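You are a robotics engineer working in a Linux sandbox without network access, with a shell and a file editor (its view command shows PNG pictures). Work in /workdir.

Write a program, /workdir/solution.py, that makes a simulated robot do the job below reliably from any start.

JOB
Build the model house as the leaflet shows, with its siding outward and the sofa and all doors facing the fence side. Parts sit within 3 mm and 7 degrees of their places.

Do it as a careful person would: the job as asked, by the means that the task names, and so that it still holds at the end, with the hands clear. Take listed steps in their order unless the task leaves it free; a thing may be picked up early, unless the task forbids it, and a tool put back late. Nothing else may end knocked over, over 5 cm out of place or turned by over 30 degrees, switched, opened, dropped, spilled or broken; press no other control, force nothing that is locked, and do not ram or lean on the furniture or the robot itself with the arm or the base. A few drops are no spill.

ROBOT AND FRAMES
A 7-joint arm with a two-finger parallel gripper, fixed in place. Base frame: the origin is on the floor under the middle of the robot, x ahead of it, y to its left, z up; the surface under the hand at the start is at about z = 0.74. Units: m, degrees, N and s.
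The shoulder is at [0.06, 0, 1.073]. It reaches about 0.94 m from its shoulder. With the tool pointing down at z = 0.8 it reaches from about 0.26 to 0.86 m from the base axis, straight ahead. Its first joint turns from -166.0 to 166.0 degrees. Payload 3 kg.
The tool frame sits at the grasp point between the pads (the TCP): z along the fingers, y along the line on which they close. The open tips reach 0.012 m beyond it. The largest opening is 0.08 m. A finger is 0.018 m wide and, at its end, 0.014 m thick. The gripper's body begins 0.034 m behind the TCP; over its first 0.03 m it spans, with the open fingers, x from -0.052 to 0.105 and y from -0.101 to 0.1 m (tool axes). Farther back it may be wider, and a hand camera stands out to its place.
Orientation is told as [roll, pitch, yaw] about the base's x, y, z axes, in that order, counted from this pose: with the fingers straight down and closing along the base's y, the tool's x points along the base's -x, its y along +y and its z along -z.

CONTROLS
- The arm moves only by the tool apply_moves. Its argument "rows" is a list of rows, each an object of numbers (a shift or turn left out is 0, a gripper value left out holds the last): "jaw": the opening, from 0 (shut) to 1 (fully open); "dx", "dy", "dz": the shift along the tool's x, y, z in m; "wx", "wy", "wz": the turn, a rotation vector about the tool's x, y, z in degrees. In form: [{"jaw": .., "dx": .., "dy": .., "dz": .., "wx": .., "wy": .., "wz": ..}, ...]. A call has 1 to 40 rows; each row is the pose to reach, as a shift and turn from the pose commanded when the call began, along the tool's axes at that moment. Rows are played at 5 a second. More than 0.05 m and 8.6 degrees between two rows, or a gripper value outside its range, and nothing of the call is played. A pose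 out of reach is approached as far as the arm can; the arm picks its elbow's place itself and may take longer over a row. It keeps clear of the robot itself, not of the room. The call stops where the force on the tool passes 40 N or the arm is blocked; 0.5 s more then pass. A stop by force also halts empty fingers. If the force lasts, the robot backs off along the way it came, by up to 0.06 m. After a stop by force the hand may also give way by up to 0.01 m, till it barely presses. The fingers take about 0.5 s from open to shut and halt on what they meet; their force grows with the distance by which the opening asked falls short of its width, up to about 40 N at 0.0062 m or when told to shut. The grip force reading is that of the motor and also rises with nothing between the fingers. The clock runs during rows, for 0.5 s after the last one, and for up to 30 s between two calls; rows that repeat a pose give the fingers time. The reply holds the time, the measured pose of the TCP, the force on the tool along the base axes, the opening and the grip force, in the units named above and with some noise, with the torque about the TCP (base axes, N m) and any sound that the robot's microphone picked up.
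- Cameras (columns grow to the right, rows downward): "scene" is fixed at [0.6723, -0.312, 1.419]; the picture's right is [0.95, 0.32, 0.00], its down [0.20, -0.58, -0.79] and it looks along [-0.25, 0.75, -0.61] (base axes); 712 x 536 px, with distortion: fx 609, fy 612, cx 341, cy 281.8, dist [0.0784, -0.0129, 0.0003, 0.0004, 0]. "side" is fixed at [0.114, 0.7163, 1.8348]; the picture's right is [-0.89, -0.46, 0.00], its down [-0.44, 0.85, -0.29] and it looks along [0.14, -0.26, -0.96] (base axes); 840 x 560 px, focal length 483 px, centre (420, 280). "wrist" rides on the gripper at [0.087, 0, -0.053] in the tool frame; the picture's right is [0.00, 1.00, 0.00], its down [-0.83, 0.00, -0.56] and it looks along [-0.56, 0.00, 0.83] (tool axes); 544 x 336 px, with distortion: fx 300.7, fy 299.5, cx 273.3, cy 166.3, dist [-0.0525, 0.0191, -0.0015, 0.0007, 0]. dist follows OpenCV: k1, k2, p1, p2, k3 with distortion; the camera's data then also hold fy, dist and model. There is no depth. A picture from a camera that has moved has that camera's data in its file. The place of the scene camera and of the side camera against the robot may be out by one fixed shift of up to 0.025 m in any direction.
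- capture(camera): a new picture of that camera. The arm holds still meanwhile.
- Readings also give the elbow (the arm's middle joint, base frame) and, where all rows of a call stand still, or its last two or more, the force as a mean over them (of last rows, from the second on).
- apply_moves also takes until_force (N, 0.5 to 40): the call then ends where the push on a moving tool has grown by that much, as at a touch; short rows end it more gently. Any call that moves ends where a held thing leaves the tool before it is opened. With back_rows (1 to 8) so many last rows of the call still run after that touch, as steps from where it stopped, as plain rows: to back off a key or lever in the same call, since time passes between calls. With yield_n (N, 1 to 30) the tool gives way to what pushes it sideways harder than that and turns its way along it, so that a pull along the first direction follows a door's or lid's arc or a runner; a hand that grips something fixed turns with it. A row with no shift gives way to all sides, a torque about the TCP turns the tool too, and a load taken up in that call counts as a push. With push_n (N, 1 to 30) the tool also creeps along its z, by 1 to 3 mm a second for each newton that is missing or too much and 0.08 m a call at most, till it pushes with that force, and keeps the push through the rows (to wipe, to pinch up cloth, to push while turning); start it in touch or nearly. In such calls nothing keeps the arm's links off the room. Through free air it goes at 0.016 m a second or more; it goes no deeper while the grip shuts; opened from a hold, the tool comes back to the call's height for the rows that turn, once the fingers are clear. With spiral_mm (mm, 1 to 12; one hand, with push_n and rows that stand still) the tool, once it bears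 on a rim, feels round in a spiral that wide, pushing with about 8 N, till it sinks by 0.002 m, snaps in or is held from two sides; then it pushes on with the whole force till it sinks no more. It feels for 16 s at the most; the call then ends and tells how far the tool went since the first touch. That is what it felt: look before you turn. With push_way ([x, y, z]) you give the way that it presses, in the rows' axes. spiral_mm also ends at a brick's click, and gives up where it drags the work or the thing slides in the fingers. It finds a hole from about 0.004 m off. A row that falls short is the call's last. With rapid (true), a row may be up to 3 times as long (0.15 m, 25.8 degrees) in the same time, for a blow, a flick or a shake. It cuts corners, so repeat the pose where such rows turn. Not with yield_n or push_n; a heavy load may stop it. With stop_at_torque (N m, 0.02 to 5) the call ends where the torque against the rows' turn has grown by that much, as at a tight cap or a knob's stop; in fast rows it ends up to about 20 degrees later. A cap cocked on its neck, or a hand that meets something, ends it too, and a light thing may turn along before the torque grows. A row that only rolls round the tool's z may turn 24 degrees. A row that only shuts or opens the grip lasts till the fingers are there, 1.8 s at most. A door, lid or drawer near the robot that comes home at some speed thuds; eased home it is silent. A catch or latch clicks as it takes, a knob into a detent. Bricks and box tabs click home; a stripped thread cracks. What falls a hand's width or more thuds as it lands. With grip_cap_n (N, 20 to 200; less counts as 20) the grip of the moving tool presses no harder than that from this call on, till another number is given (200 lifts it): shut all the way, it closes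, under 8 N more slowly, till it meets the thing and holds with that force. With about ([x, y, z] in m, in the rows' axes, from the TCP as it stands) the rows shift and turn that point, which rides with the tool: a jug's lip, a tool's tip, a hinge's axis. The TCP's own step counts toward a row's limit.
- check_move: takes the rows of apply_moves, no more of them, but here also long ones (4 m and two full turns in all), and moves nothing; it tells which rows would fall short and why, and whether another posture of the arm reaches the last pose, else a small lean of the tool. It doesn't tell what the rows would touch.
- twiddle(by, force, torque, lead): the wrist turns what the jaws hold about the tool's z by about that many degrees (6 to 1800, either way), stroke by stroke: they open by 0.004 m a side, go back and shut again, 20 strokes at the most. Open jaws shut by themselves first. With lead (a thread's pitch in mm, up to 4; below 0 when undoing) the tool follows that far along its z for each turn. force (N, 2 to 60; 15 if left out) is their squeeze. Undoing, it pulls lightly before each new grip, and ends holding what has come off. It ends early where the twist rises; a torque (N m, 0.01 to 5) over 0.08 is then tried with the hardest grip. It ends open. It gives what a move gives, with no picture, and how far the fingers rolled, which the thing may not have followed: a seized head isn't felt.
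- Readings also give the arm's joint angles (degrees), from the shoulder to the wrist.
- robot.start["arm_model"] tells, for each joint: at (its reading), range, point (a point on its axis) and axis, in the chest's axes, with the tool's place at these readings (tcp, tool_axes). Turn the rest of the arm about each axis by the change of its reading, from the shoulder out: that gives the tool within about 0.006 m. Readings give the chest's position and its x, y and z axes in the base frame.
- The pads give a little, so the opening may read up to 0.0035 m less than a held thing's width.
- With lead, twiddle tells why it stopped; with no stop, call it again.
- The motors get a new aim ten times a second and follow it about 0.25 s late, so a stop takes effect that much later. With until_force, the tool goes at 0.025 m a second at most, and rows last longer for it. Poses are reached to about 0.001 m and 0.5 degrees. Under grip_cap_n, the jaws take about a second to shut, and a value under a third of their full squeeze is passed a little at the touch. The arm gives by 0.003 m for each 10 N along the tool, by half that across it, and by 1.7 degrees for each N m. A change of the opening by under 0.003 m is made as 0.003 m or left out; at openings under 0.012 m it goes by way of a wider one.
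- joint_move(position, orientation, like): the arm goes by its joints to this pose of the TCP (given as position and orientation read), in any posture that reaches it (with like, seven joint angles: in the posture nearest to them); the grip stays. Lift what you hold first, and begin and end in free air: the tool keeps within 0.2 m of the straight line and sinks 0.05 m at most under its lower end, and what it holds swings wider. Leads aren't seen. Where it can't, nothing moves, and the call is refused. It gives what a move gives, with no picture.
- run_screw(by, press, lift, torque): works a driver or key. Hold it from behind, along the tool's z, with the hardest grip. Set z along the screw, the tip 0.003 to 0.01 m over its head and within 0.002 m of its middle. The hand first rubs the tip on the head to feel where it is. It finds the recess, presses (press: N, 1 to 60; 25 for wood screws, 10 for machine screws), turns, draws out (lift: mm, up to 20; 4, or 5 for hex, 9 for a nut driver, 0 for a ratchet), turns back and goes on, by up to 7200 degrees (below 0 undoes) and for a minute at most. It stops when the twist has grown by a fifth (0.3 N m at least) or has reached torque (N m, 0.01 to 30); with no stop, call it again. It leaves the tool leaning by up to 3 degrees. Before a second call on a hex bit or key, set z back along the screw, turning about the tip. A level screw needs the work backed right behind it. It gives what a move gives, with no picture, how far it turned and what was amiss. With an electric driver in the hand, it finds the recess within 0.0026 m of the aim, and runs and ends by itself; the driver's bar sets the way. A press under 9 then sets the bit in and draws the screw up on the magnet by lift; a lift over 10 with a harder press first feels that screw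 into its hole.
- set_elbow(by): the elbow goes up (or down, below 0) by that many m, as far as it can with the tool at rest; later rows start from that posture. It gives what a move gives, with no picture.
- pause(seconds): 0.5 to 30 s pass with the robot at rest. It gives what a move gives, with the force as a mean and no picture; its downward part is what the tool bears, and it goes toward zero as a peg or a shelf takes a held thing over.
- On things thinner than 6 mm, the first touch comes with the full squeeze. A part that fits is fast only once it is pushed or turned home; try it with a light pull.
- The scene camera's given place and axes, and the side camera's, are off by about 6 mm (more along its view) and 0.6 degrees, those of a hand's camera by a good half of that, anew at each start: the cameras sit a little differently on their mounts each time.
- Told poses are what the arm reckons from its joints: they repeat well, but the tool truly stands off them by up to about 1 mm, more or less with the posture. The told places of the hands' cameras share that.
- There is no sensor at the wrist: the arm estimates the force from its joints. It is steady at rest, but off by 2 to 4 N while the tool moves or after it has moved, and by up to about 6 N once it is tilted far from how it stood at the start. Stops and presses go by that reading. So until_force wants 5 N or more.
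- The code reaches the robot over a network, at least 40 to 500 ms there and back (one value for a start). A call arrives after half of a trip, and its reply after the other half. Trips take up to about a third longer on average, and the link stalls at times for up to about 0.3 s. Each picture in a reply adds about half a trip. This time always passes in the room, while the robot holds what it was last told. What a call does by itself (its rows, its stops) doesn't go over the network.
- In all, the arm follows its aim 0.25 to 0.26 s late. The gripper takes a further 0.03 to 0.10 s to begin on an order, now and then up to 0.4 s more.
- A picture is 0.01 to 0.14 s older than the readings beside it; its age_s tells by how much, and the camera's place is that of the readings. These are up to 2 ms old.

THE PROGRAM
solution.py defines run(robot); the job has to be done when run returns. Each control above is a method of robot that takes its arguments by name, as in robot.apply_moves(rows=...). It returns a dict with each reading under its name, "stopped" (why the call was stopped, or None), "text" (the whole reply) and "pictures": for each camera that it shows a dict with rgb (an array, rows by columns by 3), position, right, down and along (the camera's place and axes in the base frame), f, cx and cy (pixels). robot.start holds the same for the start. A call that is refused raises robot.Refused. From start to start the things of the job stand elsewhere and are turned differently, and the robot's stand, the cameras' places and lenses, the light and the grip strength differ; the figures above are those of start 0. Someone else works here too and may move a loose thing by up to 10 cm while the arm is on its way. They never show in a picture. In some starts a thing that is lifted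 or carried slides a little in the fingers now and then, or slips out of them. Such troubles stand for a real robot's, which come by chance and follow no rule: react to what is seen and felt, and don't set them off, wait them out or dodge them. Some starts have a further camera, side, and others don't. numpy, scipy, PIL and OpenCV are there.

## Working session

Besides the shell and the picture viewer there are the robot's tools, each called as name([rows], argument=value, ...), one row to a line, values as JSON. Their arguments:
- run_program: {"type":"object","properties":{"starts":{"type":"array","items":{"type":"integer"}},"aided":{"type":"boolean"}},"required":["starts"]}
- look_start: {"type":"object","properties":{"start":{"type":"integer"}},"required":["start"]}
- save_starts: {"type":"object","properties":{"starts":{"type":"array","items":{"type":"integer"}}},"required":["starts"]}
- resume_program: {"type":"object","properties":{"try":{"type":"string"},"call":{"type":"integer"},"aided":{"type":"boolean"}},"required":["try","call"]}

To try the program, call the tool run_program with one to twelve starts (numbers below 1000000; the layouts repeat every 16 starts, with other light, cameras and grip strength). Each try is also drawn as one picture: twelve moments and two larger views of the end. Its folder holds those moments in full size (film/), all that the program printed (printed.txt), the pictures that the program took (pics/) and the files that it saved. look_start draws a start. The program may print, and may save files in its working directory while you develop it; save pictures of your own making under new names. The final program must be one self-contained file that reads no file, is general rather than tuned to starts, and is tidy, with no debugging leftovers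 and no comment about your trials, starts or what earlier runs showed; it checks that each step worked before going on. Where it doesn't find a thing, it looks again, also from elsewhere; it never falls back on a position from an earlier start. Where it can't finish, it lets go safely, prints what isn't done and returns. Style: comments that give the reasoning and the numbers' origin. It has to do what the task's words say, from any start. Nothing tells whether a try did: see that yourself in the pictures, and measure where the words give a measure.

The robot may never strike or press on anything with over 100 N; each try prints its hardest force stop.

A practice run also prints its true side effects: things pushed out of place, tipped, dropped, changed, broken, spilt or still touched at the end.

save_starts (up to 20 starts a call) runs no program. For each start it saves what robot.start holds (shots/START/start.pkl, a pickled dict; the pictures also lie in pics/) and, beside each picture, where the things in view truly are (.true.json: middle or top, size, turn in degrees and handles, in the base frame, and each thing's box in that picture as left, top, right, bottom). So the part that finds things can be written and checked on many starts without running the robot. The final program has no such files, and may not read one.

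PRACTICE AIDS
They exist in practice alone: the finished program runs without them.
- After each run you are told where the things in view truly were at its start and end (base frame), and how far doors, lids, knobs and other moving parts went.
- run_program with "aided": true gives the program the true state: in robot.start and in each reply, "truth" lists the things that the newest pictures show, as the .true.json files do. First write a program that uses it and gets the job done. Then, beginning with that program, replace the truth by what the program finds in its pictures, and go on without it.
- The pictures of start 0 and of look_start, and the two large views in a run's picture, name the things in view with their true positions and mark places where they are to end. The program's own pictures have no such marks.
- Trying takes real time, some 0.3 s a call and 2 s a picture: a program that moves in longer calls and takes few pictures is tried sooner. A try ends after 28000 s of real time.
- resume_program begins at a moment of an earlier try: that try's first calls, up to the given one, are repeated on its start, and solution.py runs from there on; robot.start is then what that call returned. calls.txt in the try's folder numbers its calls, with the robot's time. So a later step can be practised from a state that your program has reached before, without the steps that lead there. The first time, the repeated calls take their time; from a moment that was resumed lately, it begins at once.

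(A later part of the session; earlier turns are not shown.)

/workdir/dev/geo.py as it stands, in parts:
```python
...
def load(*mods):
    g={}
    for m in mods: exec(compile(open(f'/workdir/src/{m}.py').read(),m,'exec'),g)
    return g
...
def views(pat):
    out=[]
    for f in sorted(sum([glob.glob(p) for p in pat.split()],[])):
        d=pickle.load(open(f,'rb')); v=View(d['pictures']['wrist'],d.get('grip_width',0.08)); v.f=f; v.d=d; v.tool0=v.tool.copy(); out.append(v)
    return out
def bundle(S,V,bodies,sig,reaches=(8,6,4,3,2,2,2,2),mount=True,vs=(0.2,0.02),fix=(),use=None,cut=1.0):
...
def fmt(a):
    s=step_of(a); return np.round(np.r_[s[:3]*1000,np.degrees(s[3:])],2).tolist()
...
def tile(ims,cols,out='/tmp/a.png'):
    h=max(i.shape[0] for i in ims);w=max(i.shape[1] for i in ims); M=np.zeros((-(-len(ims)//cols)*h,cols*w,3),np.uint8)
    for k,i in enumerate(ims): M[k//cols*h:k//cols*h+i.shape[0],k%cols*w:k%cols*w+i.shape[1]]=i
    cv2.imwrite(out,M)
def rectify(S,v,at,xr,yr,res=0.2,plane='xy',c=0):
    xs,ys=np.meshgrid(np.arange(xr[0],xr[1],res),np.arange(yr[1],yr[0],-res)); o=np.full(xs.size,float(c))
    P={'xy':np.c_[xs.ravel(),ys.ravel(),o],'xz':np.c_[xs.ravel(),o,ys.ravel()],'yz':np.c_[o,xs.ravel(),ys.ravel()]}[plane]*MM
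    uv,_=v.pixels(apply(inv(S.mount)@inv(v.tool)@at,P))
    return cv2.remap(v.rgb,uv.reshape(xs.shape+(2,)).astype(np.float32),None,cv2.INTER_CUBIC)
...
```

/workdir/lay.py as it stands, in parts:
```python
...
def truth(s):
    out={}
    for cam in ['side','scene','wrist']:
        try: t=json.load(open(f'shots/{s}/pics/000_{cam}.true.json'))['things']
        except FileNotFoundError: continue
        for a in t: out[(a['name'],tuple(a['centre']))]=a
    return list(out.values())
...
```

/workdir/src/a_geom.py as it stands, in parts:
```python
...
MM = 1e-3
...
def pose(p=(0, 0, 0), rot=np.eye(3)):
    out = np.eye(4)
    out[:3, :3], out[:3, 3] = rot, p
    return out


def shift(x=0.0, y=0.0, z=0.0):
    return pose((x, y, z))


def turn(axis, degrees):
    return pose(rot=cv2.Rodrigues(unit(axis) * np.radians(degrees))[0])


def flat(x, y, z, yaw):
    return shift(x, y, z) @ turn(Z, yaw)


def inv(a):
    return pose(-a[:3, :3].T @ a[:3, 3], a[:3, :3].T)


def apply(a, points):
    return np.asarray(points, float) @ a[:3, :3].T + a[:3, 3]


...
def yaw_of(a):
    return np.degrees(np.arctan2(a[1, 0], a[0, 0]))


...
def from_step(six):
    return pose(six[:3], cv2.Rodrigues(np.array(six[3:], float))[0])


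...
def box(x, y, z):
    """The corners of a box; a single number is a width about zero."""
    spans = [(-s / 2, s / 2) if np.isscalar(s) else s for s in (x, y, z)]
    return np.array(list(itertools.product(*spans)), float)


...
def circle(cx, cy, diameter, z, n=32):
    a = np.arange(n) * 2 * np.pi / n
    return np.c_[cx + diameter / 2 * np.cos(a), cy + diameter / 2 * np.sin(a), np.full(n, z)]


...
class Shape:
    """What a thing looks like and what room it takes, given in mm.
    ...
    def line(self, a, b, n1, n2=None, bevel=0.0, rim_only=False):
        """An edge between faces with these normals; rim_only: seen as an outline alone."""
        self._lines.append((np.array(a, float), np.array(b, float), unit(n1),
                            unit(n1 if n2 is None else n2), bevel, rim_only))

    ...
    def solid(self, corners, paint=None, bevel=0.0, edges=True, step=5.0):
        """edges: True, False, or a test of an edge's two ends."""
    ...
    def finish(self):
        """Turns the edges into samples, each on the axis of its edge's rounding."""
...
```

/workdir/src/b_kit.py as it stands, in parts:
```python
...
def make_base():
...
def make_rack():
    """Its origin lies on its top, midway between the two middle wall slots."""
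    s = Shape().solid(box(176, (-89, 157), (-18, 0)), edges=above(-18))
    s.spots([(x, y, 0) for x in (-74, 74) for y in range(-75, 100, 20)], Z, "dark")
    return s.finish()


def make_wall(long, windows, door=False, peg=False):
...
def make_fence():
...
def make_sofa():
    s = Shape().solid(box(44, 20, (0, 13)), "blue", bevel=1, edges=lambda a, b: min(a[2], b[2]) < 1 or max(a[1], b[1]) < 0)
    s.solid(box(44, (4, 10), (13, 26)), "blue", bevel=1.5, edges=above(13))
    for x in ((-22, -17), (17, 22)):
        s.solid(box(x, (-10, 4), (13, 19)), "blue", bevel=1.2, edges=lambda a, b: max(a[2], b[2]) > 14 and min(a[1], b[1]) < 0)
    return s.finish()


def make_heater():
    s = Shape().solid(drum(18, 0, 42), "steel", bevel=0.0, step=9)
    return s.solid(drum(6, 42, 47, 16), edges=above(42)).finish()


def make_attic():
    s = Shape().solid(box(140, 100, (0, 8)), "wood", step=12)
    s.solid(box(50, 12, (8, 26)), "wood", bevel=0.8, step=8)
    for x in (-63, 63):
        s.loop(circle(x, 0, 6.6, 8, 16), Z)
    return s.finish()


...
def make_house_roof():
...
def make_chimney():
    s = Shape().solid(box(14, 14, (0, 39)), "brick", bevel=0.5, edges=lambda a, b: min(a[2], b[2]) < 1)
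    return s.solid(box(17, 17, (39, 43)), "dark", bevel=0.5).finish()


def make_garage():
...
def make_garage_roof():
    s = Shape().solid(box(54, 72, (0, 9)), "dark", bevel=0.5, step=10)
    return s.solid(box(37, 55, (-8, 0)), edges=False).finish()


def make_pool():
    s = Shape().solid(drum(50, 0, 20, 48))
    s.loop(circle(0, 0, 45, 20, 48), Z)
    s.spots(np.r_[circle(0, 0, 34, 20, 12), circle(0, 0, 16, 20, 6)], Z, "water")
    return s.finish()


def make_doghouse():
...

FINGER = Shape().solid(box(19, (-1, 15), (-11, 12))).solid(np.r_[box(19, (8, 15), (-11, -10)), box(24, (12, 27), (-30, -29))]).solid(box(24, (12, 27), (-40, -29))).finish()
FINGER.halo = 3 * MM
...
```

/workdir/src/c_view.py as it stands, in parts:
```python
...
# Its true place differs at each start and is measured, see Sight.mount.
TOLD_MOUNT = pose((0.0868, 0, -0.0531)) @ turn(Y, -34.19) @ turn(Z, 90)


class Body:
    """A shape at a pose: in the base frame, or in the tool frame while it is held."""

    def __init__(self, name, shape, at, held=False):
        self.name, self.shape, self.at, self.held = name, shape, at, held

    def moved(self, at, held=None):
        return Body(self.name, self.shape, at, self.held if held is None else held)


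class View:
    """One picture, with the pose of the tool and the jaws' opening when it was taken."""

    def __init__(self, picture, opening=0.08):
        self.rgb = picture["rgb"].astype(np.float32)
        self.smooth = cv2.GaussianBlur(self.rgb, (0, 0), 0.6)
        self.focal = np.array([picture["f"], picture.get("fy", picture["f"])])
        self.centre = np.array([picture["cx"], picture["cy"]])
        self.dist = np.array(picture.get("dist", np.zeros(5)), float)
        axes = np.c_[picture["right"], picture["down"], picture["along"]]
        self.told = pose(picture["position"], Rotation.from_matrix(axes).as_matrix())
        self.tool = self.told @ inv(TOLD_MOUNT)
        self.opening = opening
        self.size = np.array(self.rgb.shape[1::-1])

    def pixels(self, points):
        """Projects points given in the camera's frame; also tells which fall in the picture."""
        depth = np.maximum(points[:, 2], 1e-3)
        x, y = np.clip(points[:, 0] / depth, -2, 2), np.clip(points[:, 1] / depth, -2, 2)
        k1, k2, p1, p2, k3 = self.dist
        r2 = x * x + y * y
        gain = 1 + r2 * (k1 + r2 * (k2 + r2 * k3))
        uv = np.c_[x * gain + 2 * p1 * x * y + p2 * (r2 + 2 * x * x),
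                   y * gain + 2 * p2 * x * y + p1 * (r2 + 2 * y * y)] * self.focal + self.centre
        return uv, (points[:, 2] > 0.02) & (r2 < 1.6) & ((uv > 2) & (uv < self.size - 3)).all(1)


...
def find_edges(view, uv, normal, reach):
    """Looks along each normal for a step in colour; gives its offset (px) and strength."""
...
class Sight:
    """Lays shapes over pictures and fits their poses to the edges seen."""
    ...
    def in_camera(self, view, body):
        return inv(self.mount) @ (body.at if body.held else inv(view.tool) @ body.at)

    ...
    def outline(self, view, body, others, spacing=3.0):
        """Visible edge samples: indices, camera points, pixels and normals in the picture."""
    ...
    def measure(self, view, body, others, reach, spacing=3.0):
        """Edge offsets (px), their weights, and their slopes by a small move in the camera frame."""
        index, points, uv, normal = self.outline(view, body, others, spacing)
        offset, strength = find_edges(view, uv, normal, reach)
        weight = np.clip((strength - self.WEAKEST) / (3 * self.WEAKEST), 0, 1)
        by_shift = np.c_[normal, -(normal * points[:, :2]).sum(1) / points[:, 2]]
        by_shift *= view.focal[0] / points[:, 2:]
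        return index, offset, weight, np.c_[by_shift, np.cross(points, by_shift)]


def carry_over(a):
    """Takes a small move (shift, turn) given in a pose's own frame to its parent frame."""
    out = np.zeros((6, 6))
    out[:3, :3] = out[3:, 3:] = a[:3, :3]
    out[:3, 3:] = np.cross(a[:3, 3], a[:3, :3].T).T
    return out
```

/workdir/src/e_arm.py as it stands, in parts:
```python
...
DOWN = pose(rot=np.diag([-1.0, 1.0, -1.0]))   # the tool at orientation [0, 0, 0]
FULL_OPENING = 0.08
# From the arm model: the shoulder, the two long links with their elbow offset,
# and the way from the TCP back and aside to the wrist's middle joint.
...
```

View /tmp/a.png

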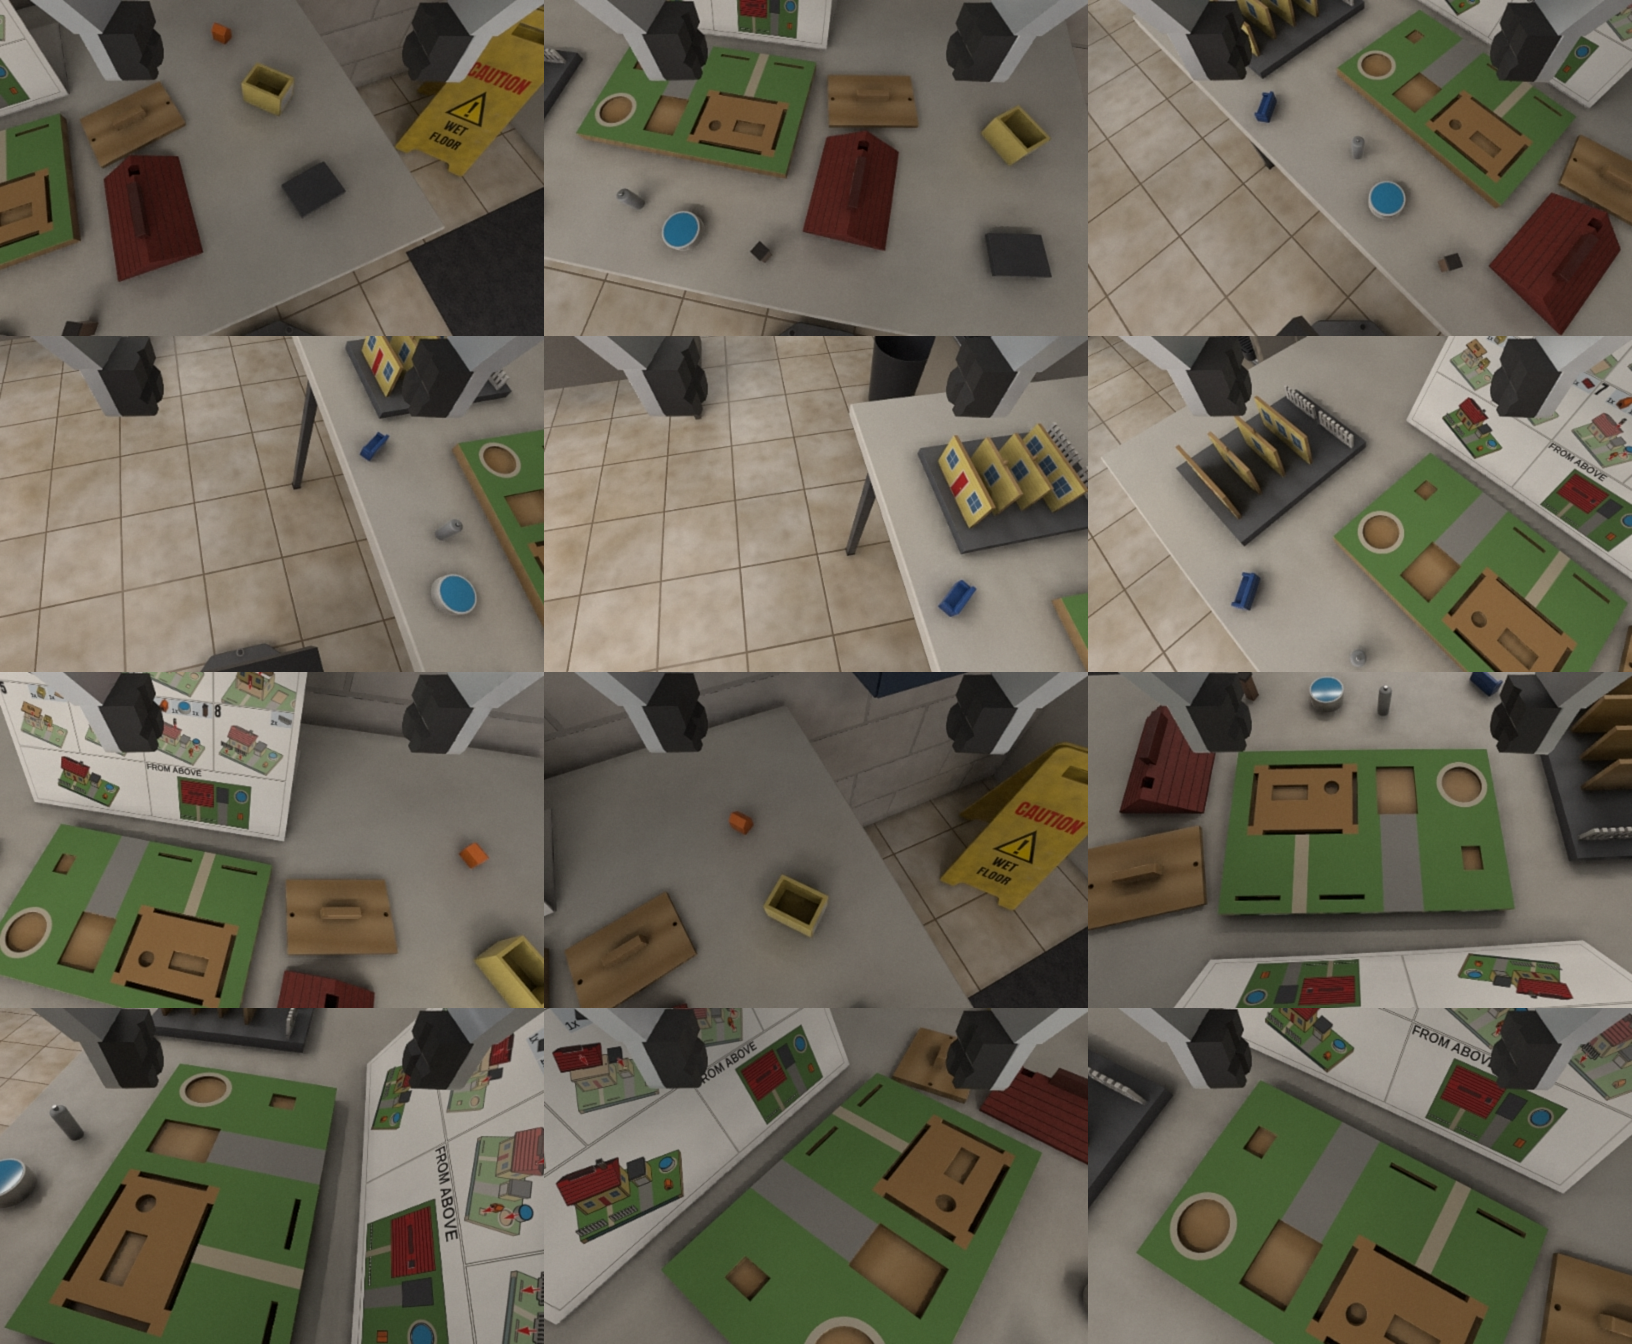

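```bash
cd /workdir; cat > dev/data.py <<'E'
"""dev: survey data with true poses"""
exec(open('/workdir/dev/geo.py').read())
sys.path.insert(0,'/workdir'); import lay
np.set_printoptions(suppress=True,linewidth=170,precision=3)
SH={'garden base':make_base(),'end wall':make_wall(96,[0],peg=True),'window wall':make_wall(119,[-37,0,37]),'door wall':make_wall(119,[-37,37],door=True),
'fence panel':make_fence(),'model sofa':make_sofa(),'model water heater':make_heater(),'attic floor':make_attic(),'house roof':make_house_roof(),'chimney':make_chimney(),
'model garage':make_garage(),'garage roof':make_garage_roof(),'model pool':make_pool(),'model doghouse':make_doghouse(),'rack':make_rack()}
def true_bodies(s):
    cwd=os.getcwd(); os.chdir('/workdir'); T=lay.truth(s%16); os.chdir(cwd); out=[]
    for k,t in enumerate(T):
        sh=SH[t['name']]; z=t['foot_top_z'][0]-sh.low[2]
        out.append(Body(t['name']+str(k),sh,flat(*t['centre'][:2],z,t['yaw']))); out[-1].kind=t['name']
    e=[b for b in out if b.kind=='end wall']; r=Body('rack',SH['rack'],flat(*(e[0].at[:3,3]+e[1].at[:3,3])/2,yaw_of(e[0].at))); r.kind='rack'
    return out+[r]
def survey(s,run='008'):
    V=[]
    for p,w,at,j in pickle.load(open(f'/workdir/runs/{run}_start{s}/views.pkl','rb')):
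        v=View(p,w); v.tool0=v.tool.copy(); V.append(v)
    return V
E
cat > /tmp/col.py <<'E'
exec(open('/workdir/dev/data.py').read())
import collections,time
out={}
for s in range(12):
    V=survey(s); B=true_bodies(s); S=Sight(); t0=time.time()
    base=[b for b in B if b.kind=='garden base']
    bundle(S,V,base,[(2,2,0.3,0.1,0.1,1)],reaches=(8,5,3,2,2),fix=[b for b in B if b not in base],vs=(0.3,0.03))
    out[s]=(S.mount,[v.tool for v in V],base[0].at)
    print(s,fmt(inv(true_bodies(s)[0].at)@base[0].at),round(time.time()-t0,1))
pickle.dump(out,open('/tmp/cal.pkl','wb'))
E
python /tmp/col.py
```

```text
n 6463 wmean 0.73 rms 0.179 mount [-0.7, 3.07, 1.99, 0.3, 0.39, -0.13]
0 [-0.04, -0.91, 0.07, 0.08, -0.01, -0.29] 1.0
n 6634 wmean 0.65 rms 0.209 mount [-3.0, 0.29, -2.72, 0.38, 0.07, 0.12]
1 [0.03, 0.09, -0.04, 0.11, 0.0, 0.39] 0.7
n 6551 wmean 0.27 rms 0.276 mount [-2.28, -0.19, -1.19, -0.27, 0.26, 0.28]
2 [1.14, 1.64, -0.03, 0.17, -0.01, 0.19] 0.4
n 6645 wmean 0.69 rms 0.194 mount [0.5, -0.2, -4.59, 0.23, 0.08, -0.22]
3 [-1.55, -0.1, -0.12, 0.01, 0.06, 0.23] 0.4
n 6058 wmean 0.67 rms 0.204 mount [2.42, -1.06, -2.13, -0.07, -0.08, 0.09]
4 [-1.32, 0.15, -0.02, 0.0, -0.05, -0.33] 0.4
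n 6579 wmean 0.54 rms 0.218 mount [-1.24, 2.92, -0.75, 0.15, -0.15, -0.01]
5 [-0.92, 0.23, -0.3, 0.06, -0.03, -0.1] 0.7
n 6345 wmean 0.47 rms 0.262 mount [4.68, 2.84, 5.1, 0.15, -0.2, 0.0]
6 [-0.65, -1.64, -0.0, -0.08, 0.06, -0.42] 0.4
n 6531 wmean 0.67 rms 0.201 mount [1.17, 1.89, 0.12, -0.03, 0.28, 0.06]
7 [0.09, 0.62, -0.01, 0.03, 0.03, 0.48] 0.6
n 6614 wmean 0.20 rms 0.326 mount [3.1, -0.77, -0.74, 0.05, -0.56, -0.23]
8 [-0.62, -0.77, 0.14, 0.02, -0.12, -0.48] 0.9
n 6670 wmean 0.58 rms 0.236 mount [1.24, 1.54, 4.97, -0.03, -0.14, 0.26]
9 [0.56, 0.29, -0.04, -0.05, 0.02, -0.09] 0.5
n 6700 wmean 0.74 rms 0.173 mount [0.76, -1.67, 0.57, 0.09, 0.09, -0.01]
10 [-0.65, -0.4, 0.01, 0.12, -0.04, 0.47] 0.3
n 6526 wmean 0.33 rms 0.260 mount [-0.26, 0.34, -0.05, -0.32, 0.04, 0.14]
11 [-0.81, 0.44, -0.21, 0.07, -0.12, -0.63] 0.3
```

```bash
cd /workdir; cat > /tmp/v.py <<'E'
exec(open('/workdir/dev/data.py').read())
cal=pickle.load(open('/tmp/cal.pkl','rb')); ims=[]
for s,k in ((8,11),(2,11),(11,9),(10,11)):
    V=survey(s); B=true_bodies(s); S=Sight(); S.mount=cal[s][0]; v=V[k]; v.tool=cal[s][1][k]; B[0].at=cal[s][2]
    ims.append(cv2.resize(v.rgb[::-1,::-1,::-1].astype(np.uint8),None,fx=1.6,fy=1.6,interpolation=cv2.INTER_CUBIC))
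    idx,pts,uv,n=S.outline(v,B[0],B); off,st=find_edges(v,uv,n,2); print(s,np.percentile(st,[10,30,50,70,90]),np.median(v.rgb.reshape(-1,3),0))
tile(ims,2)
E
python /tmp/v.py
```

```text
8 [ 0.845  1.758 10.22  23.189 55.112] [72. 74. 45.]
2 [ 1.343  2.621  9.135 23.304 54.487] [88. 90. 71.]
11 [ 0.632  1.273  6.643 22.443 55.625] [101.  92.  73.]
10 [ 9.097 13.523 23.474 38.681 59.66 ] [103.  95.  72.]
```

View /tmp/a.png

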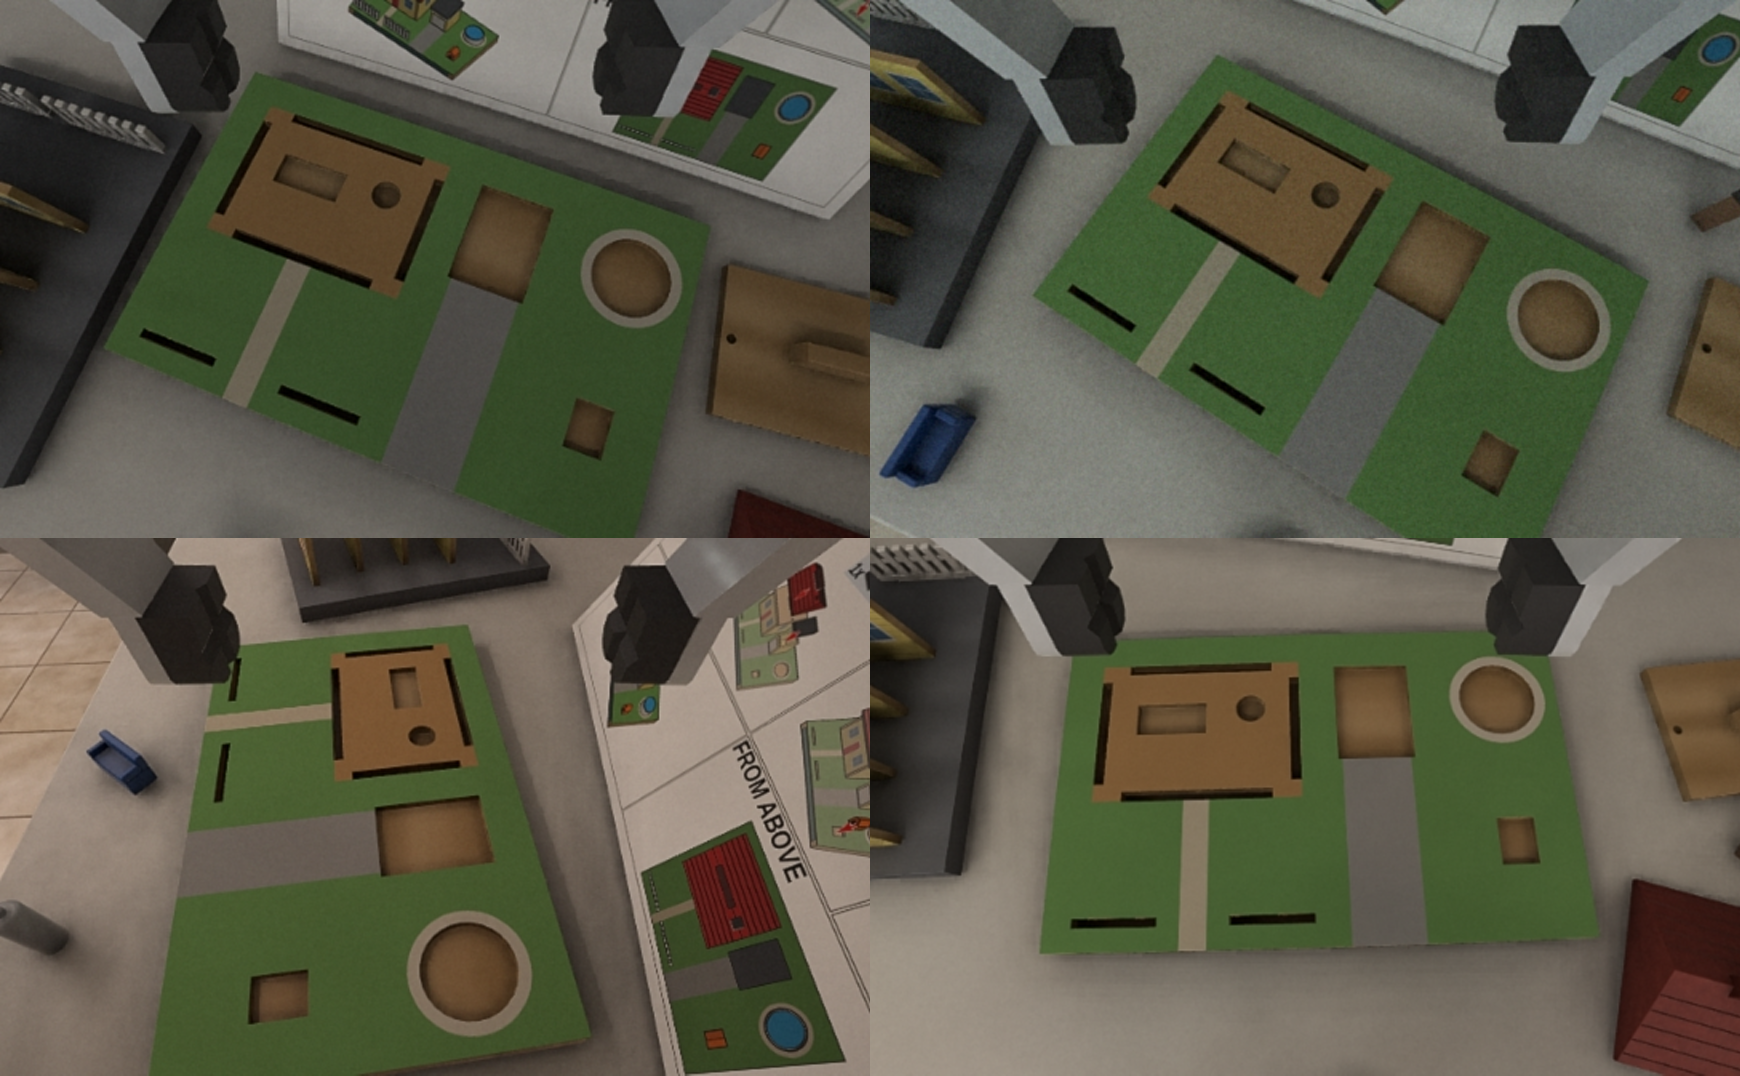

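```bash
cd /workdir; cat > /tmp/v.py <<'E'
exec(open('/workdir/dev/data.py').read())
cal=pickle.load(open('/tmp/cal.pkl','rb')); ims=[]
for s in range(12):
    V=survey(s); B=true_bodies(s); S=Sight(); S.mount=cal[s][0]; B[0].at=cal[s][2]
    R=[]
    for k,v in enumerate(V):
        v.tool=cal[s][1][k]; im=rectify(S,v,B[0].at,(-175,175),(-115,115),0.8)
        xs,ys=np.meshgrid(np.arange(-175,175,0.8),np.arange(115,-115,-0.8)); P=apply(S.in_camera(v,B[0]),np.c_[xs.ravel(),ys.ravel(),0*xs.ravel()]*MM)
        uv,ok=v.pixels(P); ok&=uv[:,1]<250; im[~ok.reshape(xs.shape)]=np.nan; R.append(im)
    im=np.nan_to_num(np.nanmedian(R,0)); im=np.ascontiguousarray(np.clip(im*1.5,0,255).astype(np.uint8)[:,:,::-1])
    for p in B[0].shape.points[::4]/MM: cv2.circle(im,(int(round((p[0]+175)/.8)),int(round((115-p[1])/.8))),0,(255,0,255))
    cv2.putText(im,str(s),(5,20),0,0.7,(0,255,255),2); ims.append(im)
tile(ims,4)
E
python /tmp/v.py 2>/dev/null
```

```text
(no output)
```

View /tmp/a.png

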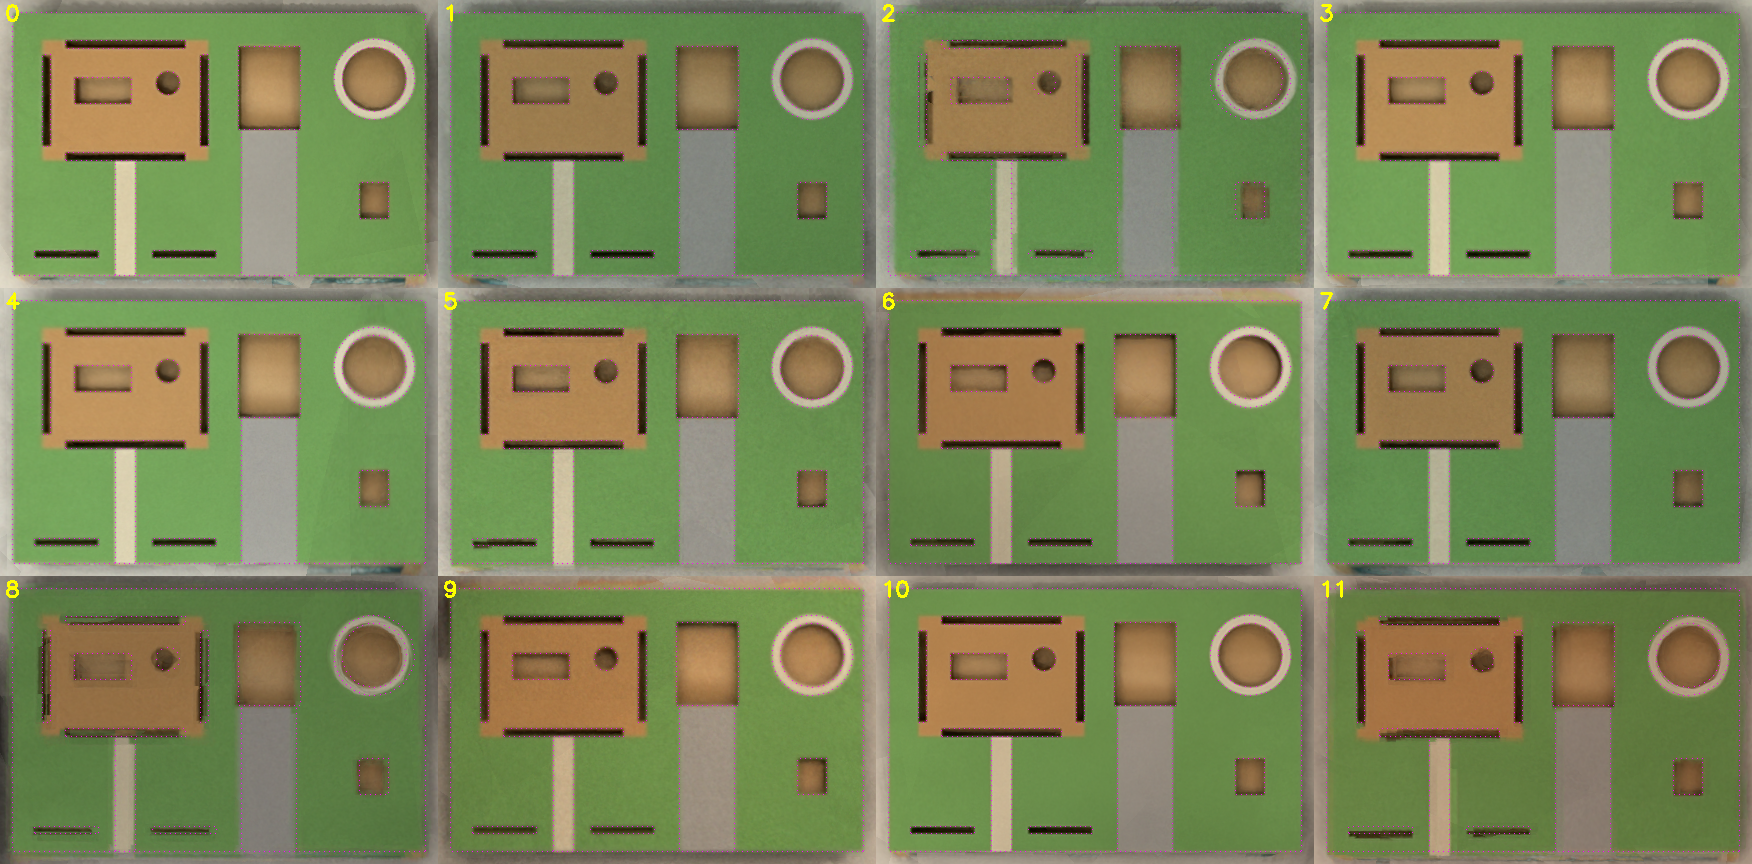

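```bash
cd /workdir; python - <<'E'
s=open('/workdir/src/c_view.py').read()
s=s.replace('''        return index, offset, weight, np.c_[by_shift, np.cross(points, by_shift)]
''','''        return index, offset, weight, np.c_[by_shift, np.cross(points, by_shift)]

    def fit(self, views, body, others, leeway, reaches=(5, 3, 2), calibrate=False):
        """Moves a body onto its edges in the views; with calibrate, the camera's mount too.

        leeway: how far it may be from where it stands, in mm along and degrees about the axes
        of its parent frame. Returns the moved body and the spread of its pose, in the same units.
        """
        scale = np.tile([MM] * 3 + [np.radians(1)] * 3, 2)
        leeway = np.r_[leeway, MOUNT_LEEWAY if calibrate else np.full(6, 1e-4)]
        moved, seen = np.zeros(12), [body, *(fingers(FULL_OPENING) if calibrate else ())]
        for reach in reaches:
            for _ in range(6):
                pivot = pose(apply(body.at, body.shape.middle))
                lhs, rhs = np.diag(leeway ** -2.0), -moved / leeway ** 2
                for view, thing in itertools.product(views, [body, *seen[1:]]):
                    _, offset, weight, slope = self.measure(view, thing, others, reach)
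                    # Neighbouring samples share their errors, hence the cautious half pixel.
                    weight = weight / (1 + (offset / (0.35 * reach)) ** 2) ** 2 / 0.5 ** 2
                    by_body = slope @ carry_over(self.in_camera(view, body.moved(pivot)))
                    rows = np.c_[by_body * (thing is body), -slope] * scale
                    lhs += rows.T @ (rows * weight[:, None])
                    rhs += rows.T @ (weight * offset)
                step = np.linalg.solve(lhs, rhs)
                moved += step
                body = body.moved(pivot @ from_step((step * scale)[:6]) @ inv(pivot) @ body.at)
                if calibrate:
                    self.mount = self.mount @ from_step((step * scale)[6:])
                if np.abs(step).max() < 0.025 * reach:
                    break
        return body, np.sqrt(np.diag(np.linalg.inv(lhs)))[:6]
''')
s=s.replace('''class Body:''','''MOUNT_LEEWAY = (3, 3, 3, 0.4, 0.4, 0.4)   # mm and degrees, as the robot's data sheet says
FULL_OPENING = 0.08


class Body:''',1)
s=s.replace('''@ turn(Z, 90)


MOUNT''','''@ turn(Z, 90)
MOUNT''')
open('/workdir/src/c_view.py','w').write(s)
s=open('/workdir/src/e_arm.py').read()
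s=s.replace('FULL_OPENING = 0.08\n','')
open('/workdir/src/e_arm.py','w').write(s)
s=open('/workdir/src/b_kit.py').read()
s=s[:s.index('FINGER = Shape')]+'''FINGER = Shape().solid(box(19, (-1, 15), (-11, 12)),edges=False).solid(np.r_[box(19, (8, 15), (-11, -10)), box(24, (12, 27), (-30, -29))],edges=False).solid(box(24, (12, 27), (-40, -29)),edges=False).finish()
FINGER.halo = 3 * MM
def fingers(opening):
    return [Body("finger%d" % k, FINGER, turn(Z, 180 * k) @ shift(y=opening / 2), held=True) for k in (0, 1)]
'''
open('/workdir/src/b_kit.py','w').write(s)
E
cat > /tmp/col.py <<'E'
exec(open('/workdir/dev/data.py').read())
import collections,time
out={}
for s in range(12):
    V=survey(s); B=true_bodies(s); S=Sight(); t0=time.time()
    base=B[0]; assert base.kind=='garden base'
    b,sp=S.fit(V,base,B,(10,10,1,0.2,0.2,3),reaches=(12,8,5,3,2),calibrate=True)
    o=[S.measure(v,b,B,2) for v in V]; off=np.concatenate([x[1] for x in o]); w=np.concatenate([x[2] for x in o])
    out[s]=(S.mount,b.at)
    print(s,fmt(inv(base.at)@b.at),fmt(inv(TOLD_MOUNT)@S.mount),'w %.2f rms %.2f'%(w.mean(),np.sqrt((w*off**2).sum()/w.sum())),round(time.time()-t0,1))
pickle.dump(out,open('/tmp/cal.pkl','wb'))
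E
python /tmp/col.py; cat > /tmp/v.py <<'E'
exec(open('/workdir/dev/data.py').read())
cal=pickle.load(open('/tmp/cal.pkl','rb')); ims=[]
for side in (1,-1):
  R=[]
  for s in range(12):
    V=survey(s); S=Sight(); S.mount=cal[s][0]
    for v in V:
        v.tool=np.eye(4)
        # plane x=8.75 of the tool, y relative to finger's inner face
        im=rectify(S,v,np.diag([1,side,1,1.])@shift(y=0.04),(-8,28),(-28,18),0.06,'yz',8.75); R.append(im/np.median(v.rgb)*110)
  im=np.clip(np.mean(R,0),0,255); im=np.ascontiguousarray((255*(im/255)**0.6).astype(np.uint8)[:,:,::-1])
  for y in range(-5,28,5): cv2.line(im,(int((y+8)/.06),0),(int((y+8)/.06),12),(0,0,255)); cv2.putText(im,str(y),(int((y+8)/.06),25),0,.45,(0,0,255))
  for z in range(-25,18,5): cv2.line(im,(0,int((18-z)/.06)),(12,int((18-z)/.06)),(0,0,255)); cv2.putText(im,str(z),(15,int((18-z)/.06)),0,.45,(0,0,255))
  ims.append(im)
tile(ims,2)
E
python /tmp/v.py
```

```text
0 [-0.34, -0.63, 0.46, -0.08, -0.04, -0.21] [-2.42, 3.95, 1.94, 0.36, 0.64, -0.1] w 0.98 rms 0.38 1.8
1 [0.05, 0.08, -0.38, 0.17, -0.0, 0.41] [-3.57, 0.19, -2.43, 0.39, 0.14, 0.11] w 0.96 rms 0.38 1.1
2 [0.45, 1.22, -1.34, 0.18, -0.07, 0.21] [3.27, 2.32, 0.29, -0.08, 0.24, 0.34] w 0.98 rms 0.36 1.4
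3 [-1.62, -0.11, -1.14, 0.0, 0.09, 0.24] [0.52, -0.8, -3.72, 0.2, 0.08, -0.24] w 0.97 rms 0.38 0.8
4 [-1.45, 0.09, 0.25, -0.02, -0.09, -0.35] [2.53, -0.48, -2.23, -0.01, -0.08, 0.12] w 0.96 rms 0.36 0.9
5 [-0.98, -0.5, -0.94, 0.11, 0.07, 0.07] [-0.9, 3.42, -0.96, 0.18, -0.26, -0.23] w 0.97 rms 0.35 0.8
6 [-0.67, -1.77, -0.23, -0.02, 0.07, -0.44] [4.46, 2.97, 5.98, 0.16, -0.14, 0.02] w 0.97 rms 0.31 0.7
7 [0.07, 0.59, -0.24, 0.08, 0.04, 0.5] [1.1, 1.39, 0.42, -0.09, 0.29, 0.05] w 0.96 rms 0.35 0.7
8 [-0.22, -1.95, -1.45, -0.04, 0.06, -0.4] [-3.27, -4.39, -0.91, -0.06, -0.24, -0.45] w 0.97 rms 0.33 1.0
9 [0.55, 0.34, -1.18, -0.07, -0.02, -0.12] [1.23, 0.71, 6.19, -0.08, -0.15, 0.29] w 0.96 rms 0.41 1.0
10 [-0.67, -0.3, -0.52, 0.22, -0.03, 0.49] [0.42, -2.01, 0.97, 0.06, 0.14, -0.02] w 0.98 rms 0.32 1.0
11 [1.53, 0.19, -0.75, 0.1, -0.09, -0.47] [-2.51, 3.37, 1.32, -0.22, 0.09, -0.14] w 0.98 rms 0.32 0.9
```

View /tmp/a.png

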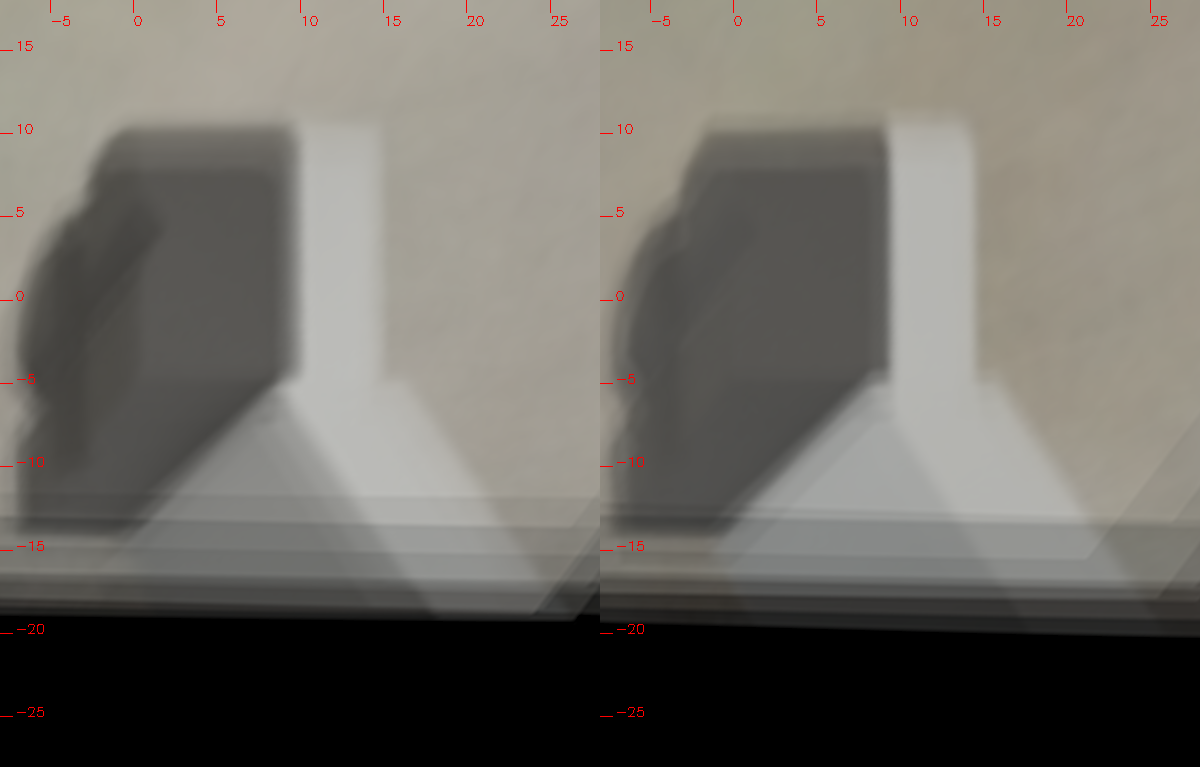

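```bash
cd /workdir; python - <<'E'
s=open('/workdir/src/b_kit.py').read()
s=s[:s.index('FINGER = Shape')]+'''def make_finger():
    """In the tool's axes, with its pad's face at y = 0."""
    s = Shape().solid(box(18, (0, 14.6), (-5, 12)), edges=False)
    s.solid(np.r_[box(18, (9, 16), (-5, -4)), box(21, (17, 27), (-34, -19))], edges=False)
    s.line((9, 9.6, -3), (9, 9.6, 7), X)      # dark pad against white finger
    s.line((9, 1, 10.3), (9, 8, 10.3), X)     # the pad's rounded tip as the camera sees it
    s.line((7, 8.8, -5.1), (-7, 8.8, -5.1), -Z)   # the pad's back
    s.halo = 2.5 * MM   # its pads bulge and flex
    return s.finish()
'''
open('/workdir/src/b_kit.py','w').write(s)
s=open('/workdir/src/c_view.py').read()
s=s.replace('''class View:''','''FINGER, OTHER_FINGER = make_finger(1), make_finger(-1)


def fingers(opening):
    return [Body("fingers", FINGER, shift(y=opening / 2), held=True),
            Body("fingers", OTHER_FINGER, shift(y=-opening / 2), held=True)]


class View:''',1)
s=s.replace('''reaches=(5, 3, 2), calibrate=False):
        """Moves a body onto its edges in the views; with calibrate, the camera's mount too.
''','''reaches=(5, 3, 2), calibrate=False, known=()):
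        """Moves a body onto its edges in the views; with calibrate, the camera's mount too.
''')
s=s.replace("moved, seen = np.zeros(12), [body, *(fingers(FULL_OPENING) if calibrate else ())]","moved = np.zeros(12)").replace("[body, *seen[1:]]","[body, *known]")
open('/workdir/src/c_view.py','w').write(s)
s=open('/workdir/src/b_kit.py').read()
s=s[:s.index('def make_finger')]+'''def make_finger(side):
    """In the tool's axes, with its pad's face at y = 0."""
    s, mirror = Shape(), np.array([1, side, 1])
    s.solid(box(18, (0, 14.6), (-5, 12)) * mirror, edges=False)
    s.solid(np.r_[box(18, (9, 16), (-5, -4)), box(21, (17, 27), (-34, -19))] * mirror, edges=False)
    s.line(mirror * (9, 9.6, -3), mirror * (9, 9.6, 7), X)        # dark pad against white finger
    s.line(mirror * (9, 1, 10.3), mirror * (9, 8, 10.3), X)       # the pad's tip, rounded off
    s.line(mirror * (7, 8.8, -5.1), mirror * (-7, 8.8, -5.1), -Z)   # the pad's back
    s.halo = 2 * MM
    return s.finish()
'''
open('/workdir/src/b_kit.py','w').write(s)
E
cat > /tmp/col.py <<'E'
exec(open('/workdir/dev/data.py').read())
cal=pickle.load(open('/tmp/cal.pkl','rb'))
R=[]
for s in range(12):
    V=survey(s); S=Sight(); S.mount=cal[s][0]; r=[]
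    for f in fingers(0.08):
        o=[S.measure(v,f,[],4) for v in V]; idx,off,w,J=[np.concatenate([x[k] for x in o]) for k in range(4)]
        J=(J@carry_over(S.in_camera(V[0],f)))[:,:3]*MM
        for l,ax in ((0,1),(1,2),(2,1)):
            m=(f.shape.line_of[idx]==l)&(w>0.3); r.append(np.median(off[m]/J[m,ax]) if m.sum() else np.nan)
    R.append(r)
print(np.array(R)); print(np.nanmean(R,0),np.nanstd(R,0))
E
python /tmp/col.py
```

```text
[[-1.167  0.004  1.002  0.003  0.083 -1.717]
 [-0.685 -0.466 -0.753 -0.061 -0.232  0.28 ]
 [ 0.576  0.345 -0.339  0.53   0.569  1.534]
 [ 0.04  -0.1   -0.435  0.596 -0.212  0.926]
 [-0.337 -0.492  1.288  1.407  0.012 -0.438]
 [ 0.372 -0.134 -0.126  0.512 -0.083  0.916]
 [-0.537 -1.474  0.306  0.229 -1.258 -0.72 ]
 [ 0.197 -0.443  0.166  0.41  -0.604  0.326]
 [ 0.438  0.843 -0.78   0.202  0.795  1.339]
 [-0.067  0.209 -0.759  0.295  0.182  1.024]
 [-0.177 -0.044 -0.409  0.299 -0.288  0.536]
 [ 0.195 -0.128 -0.228  0.364 -0.32   0.708]]
[-0.096 -0.157 -0.089  0.399 -0.113  0.393] [0.491 0.536 0.644 0.359 0.507 0.898]
```

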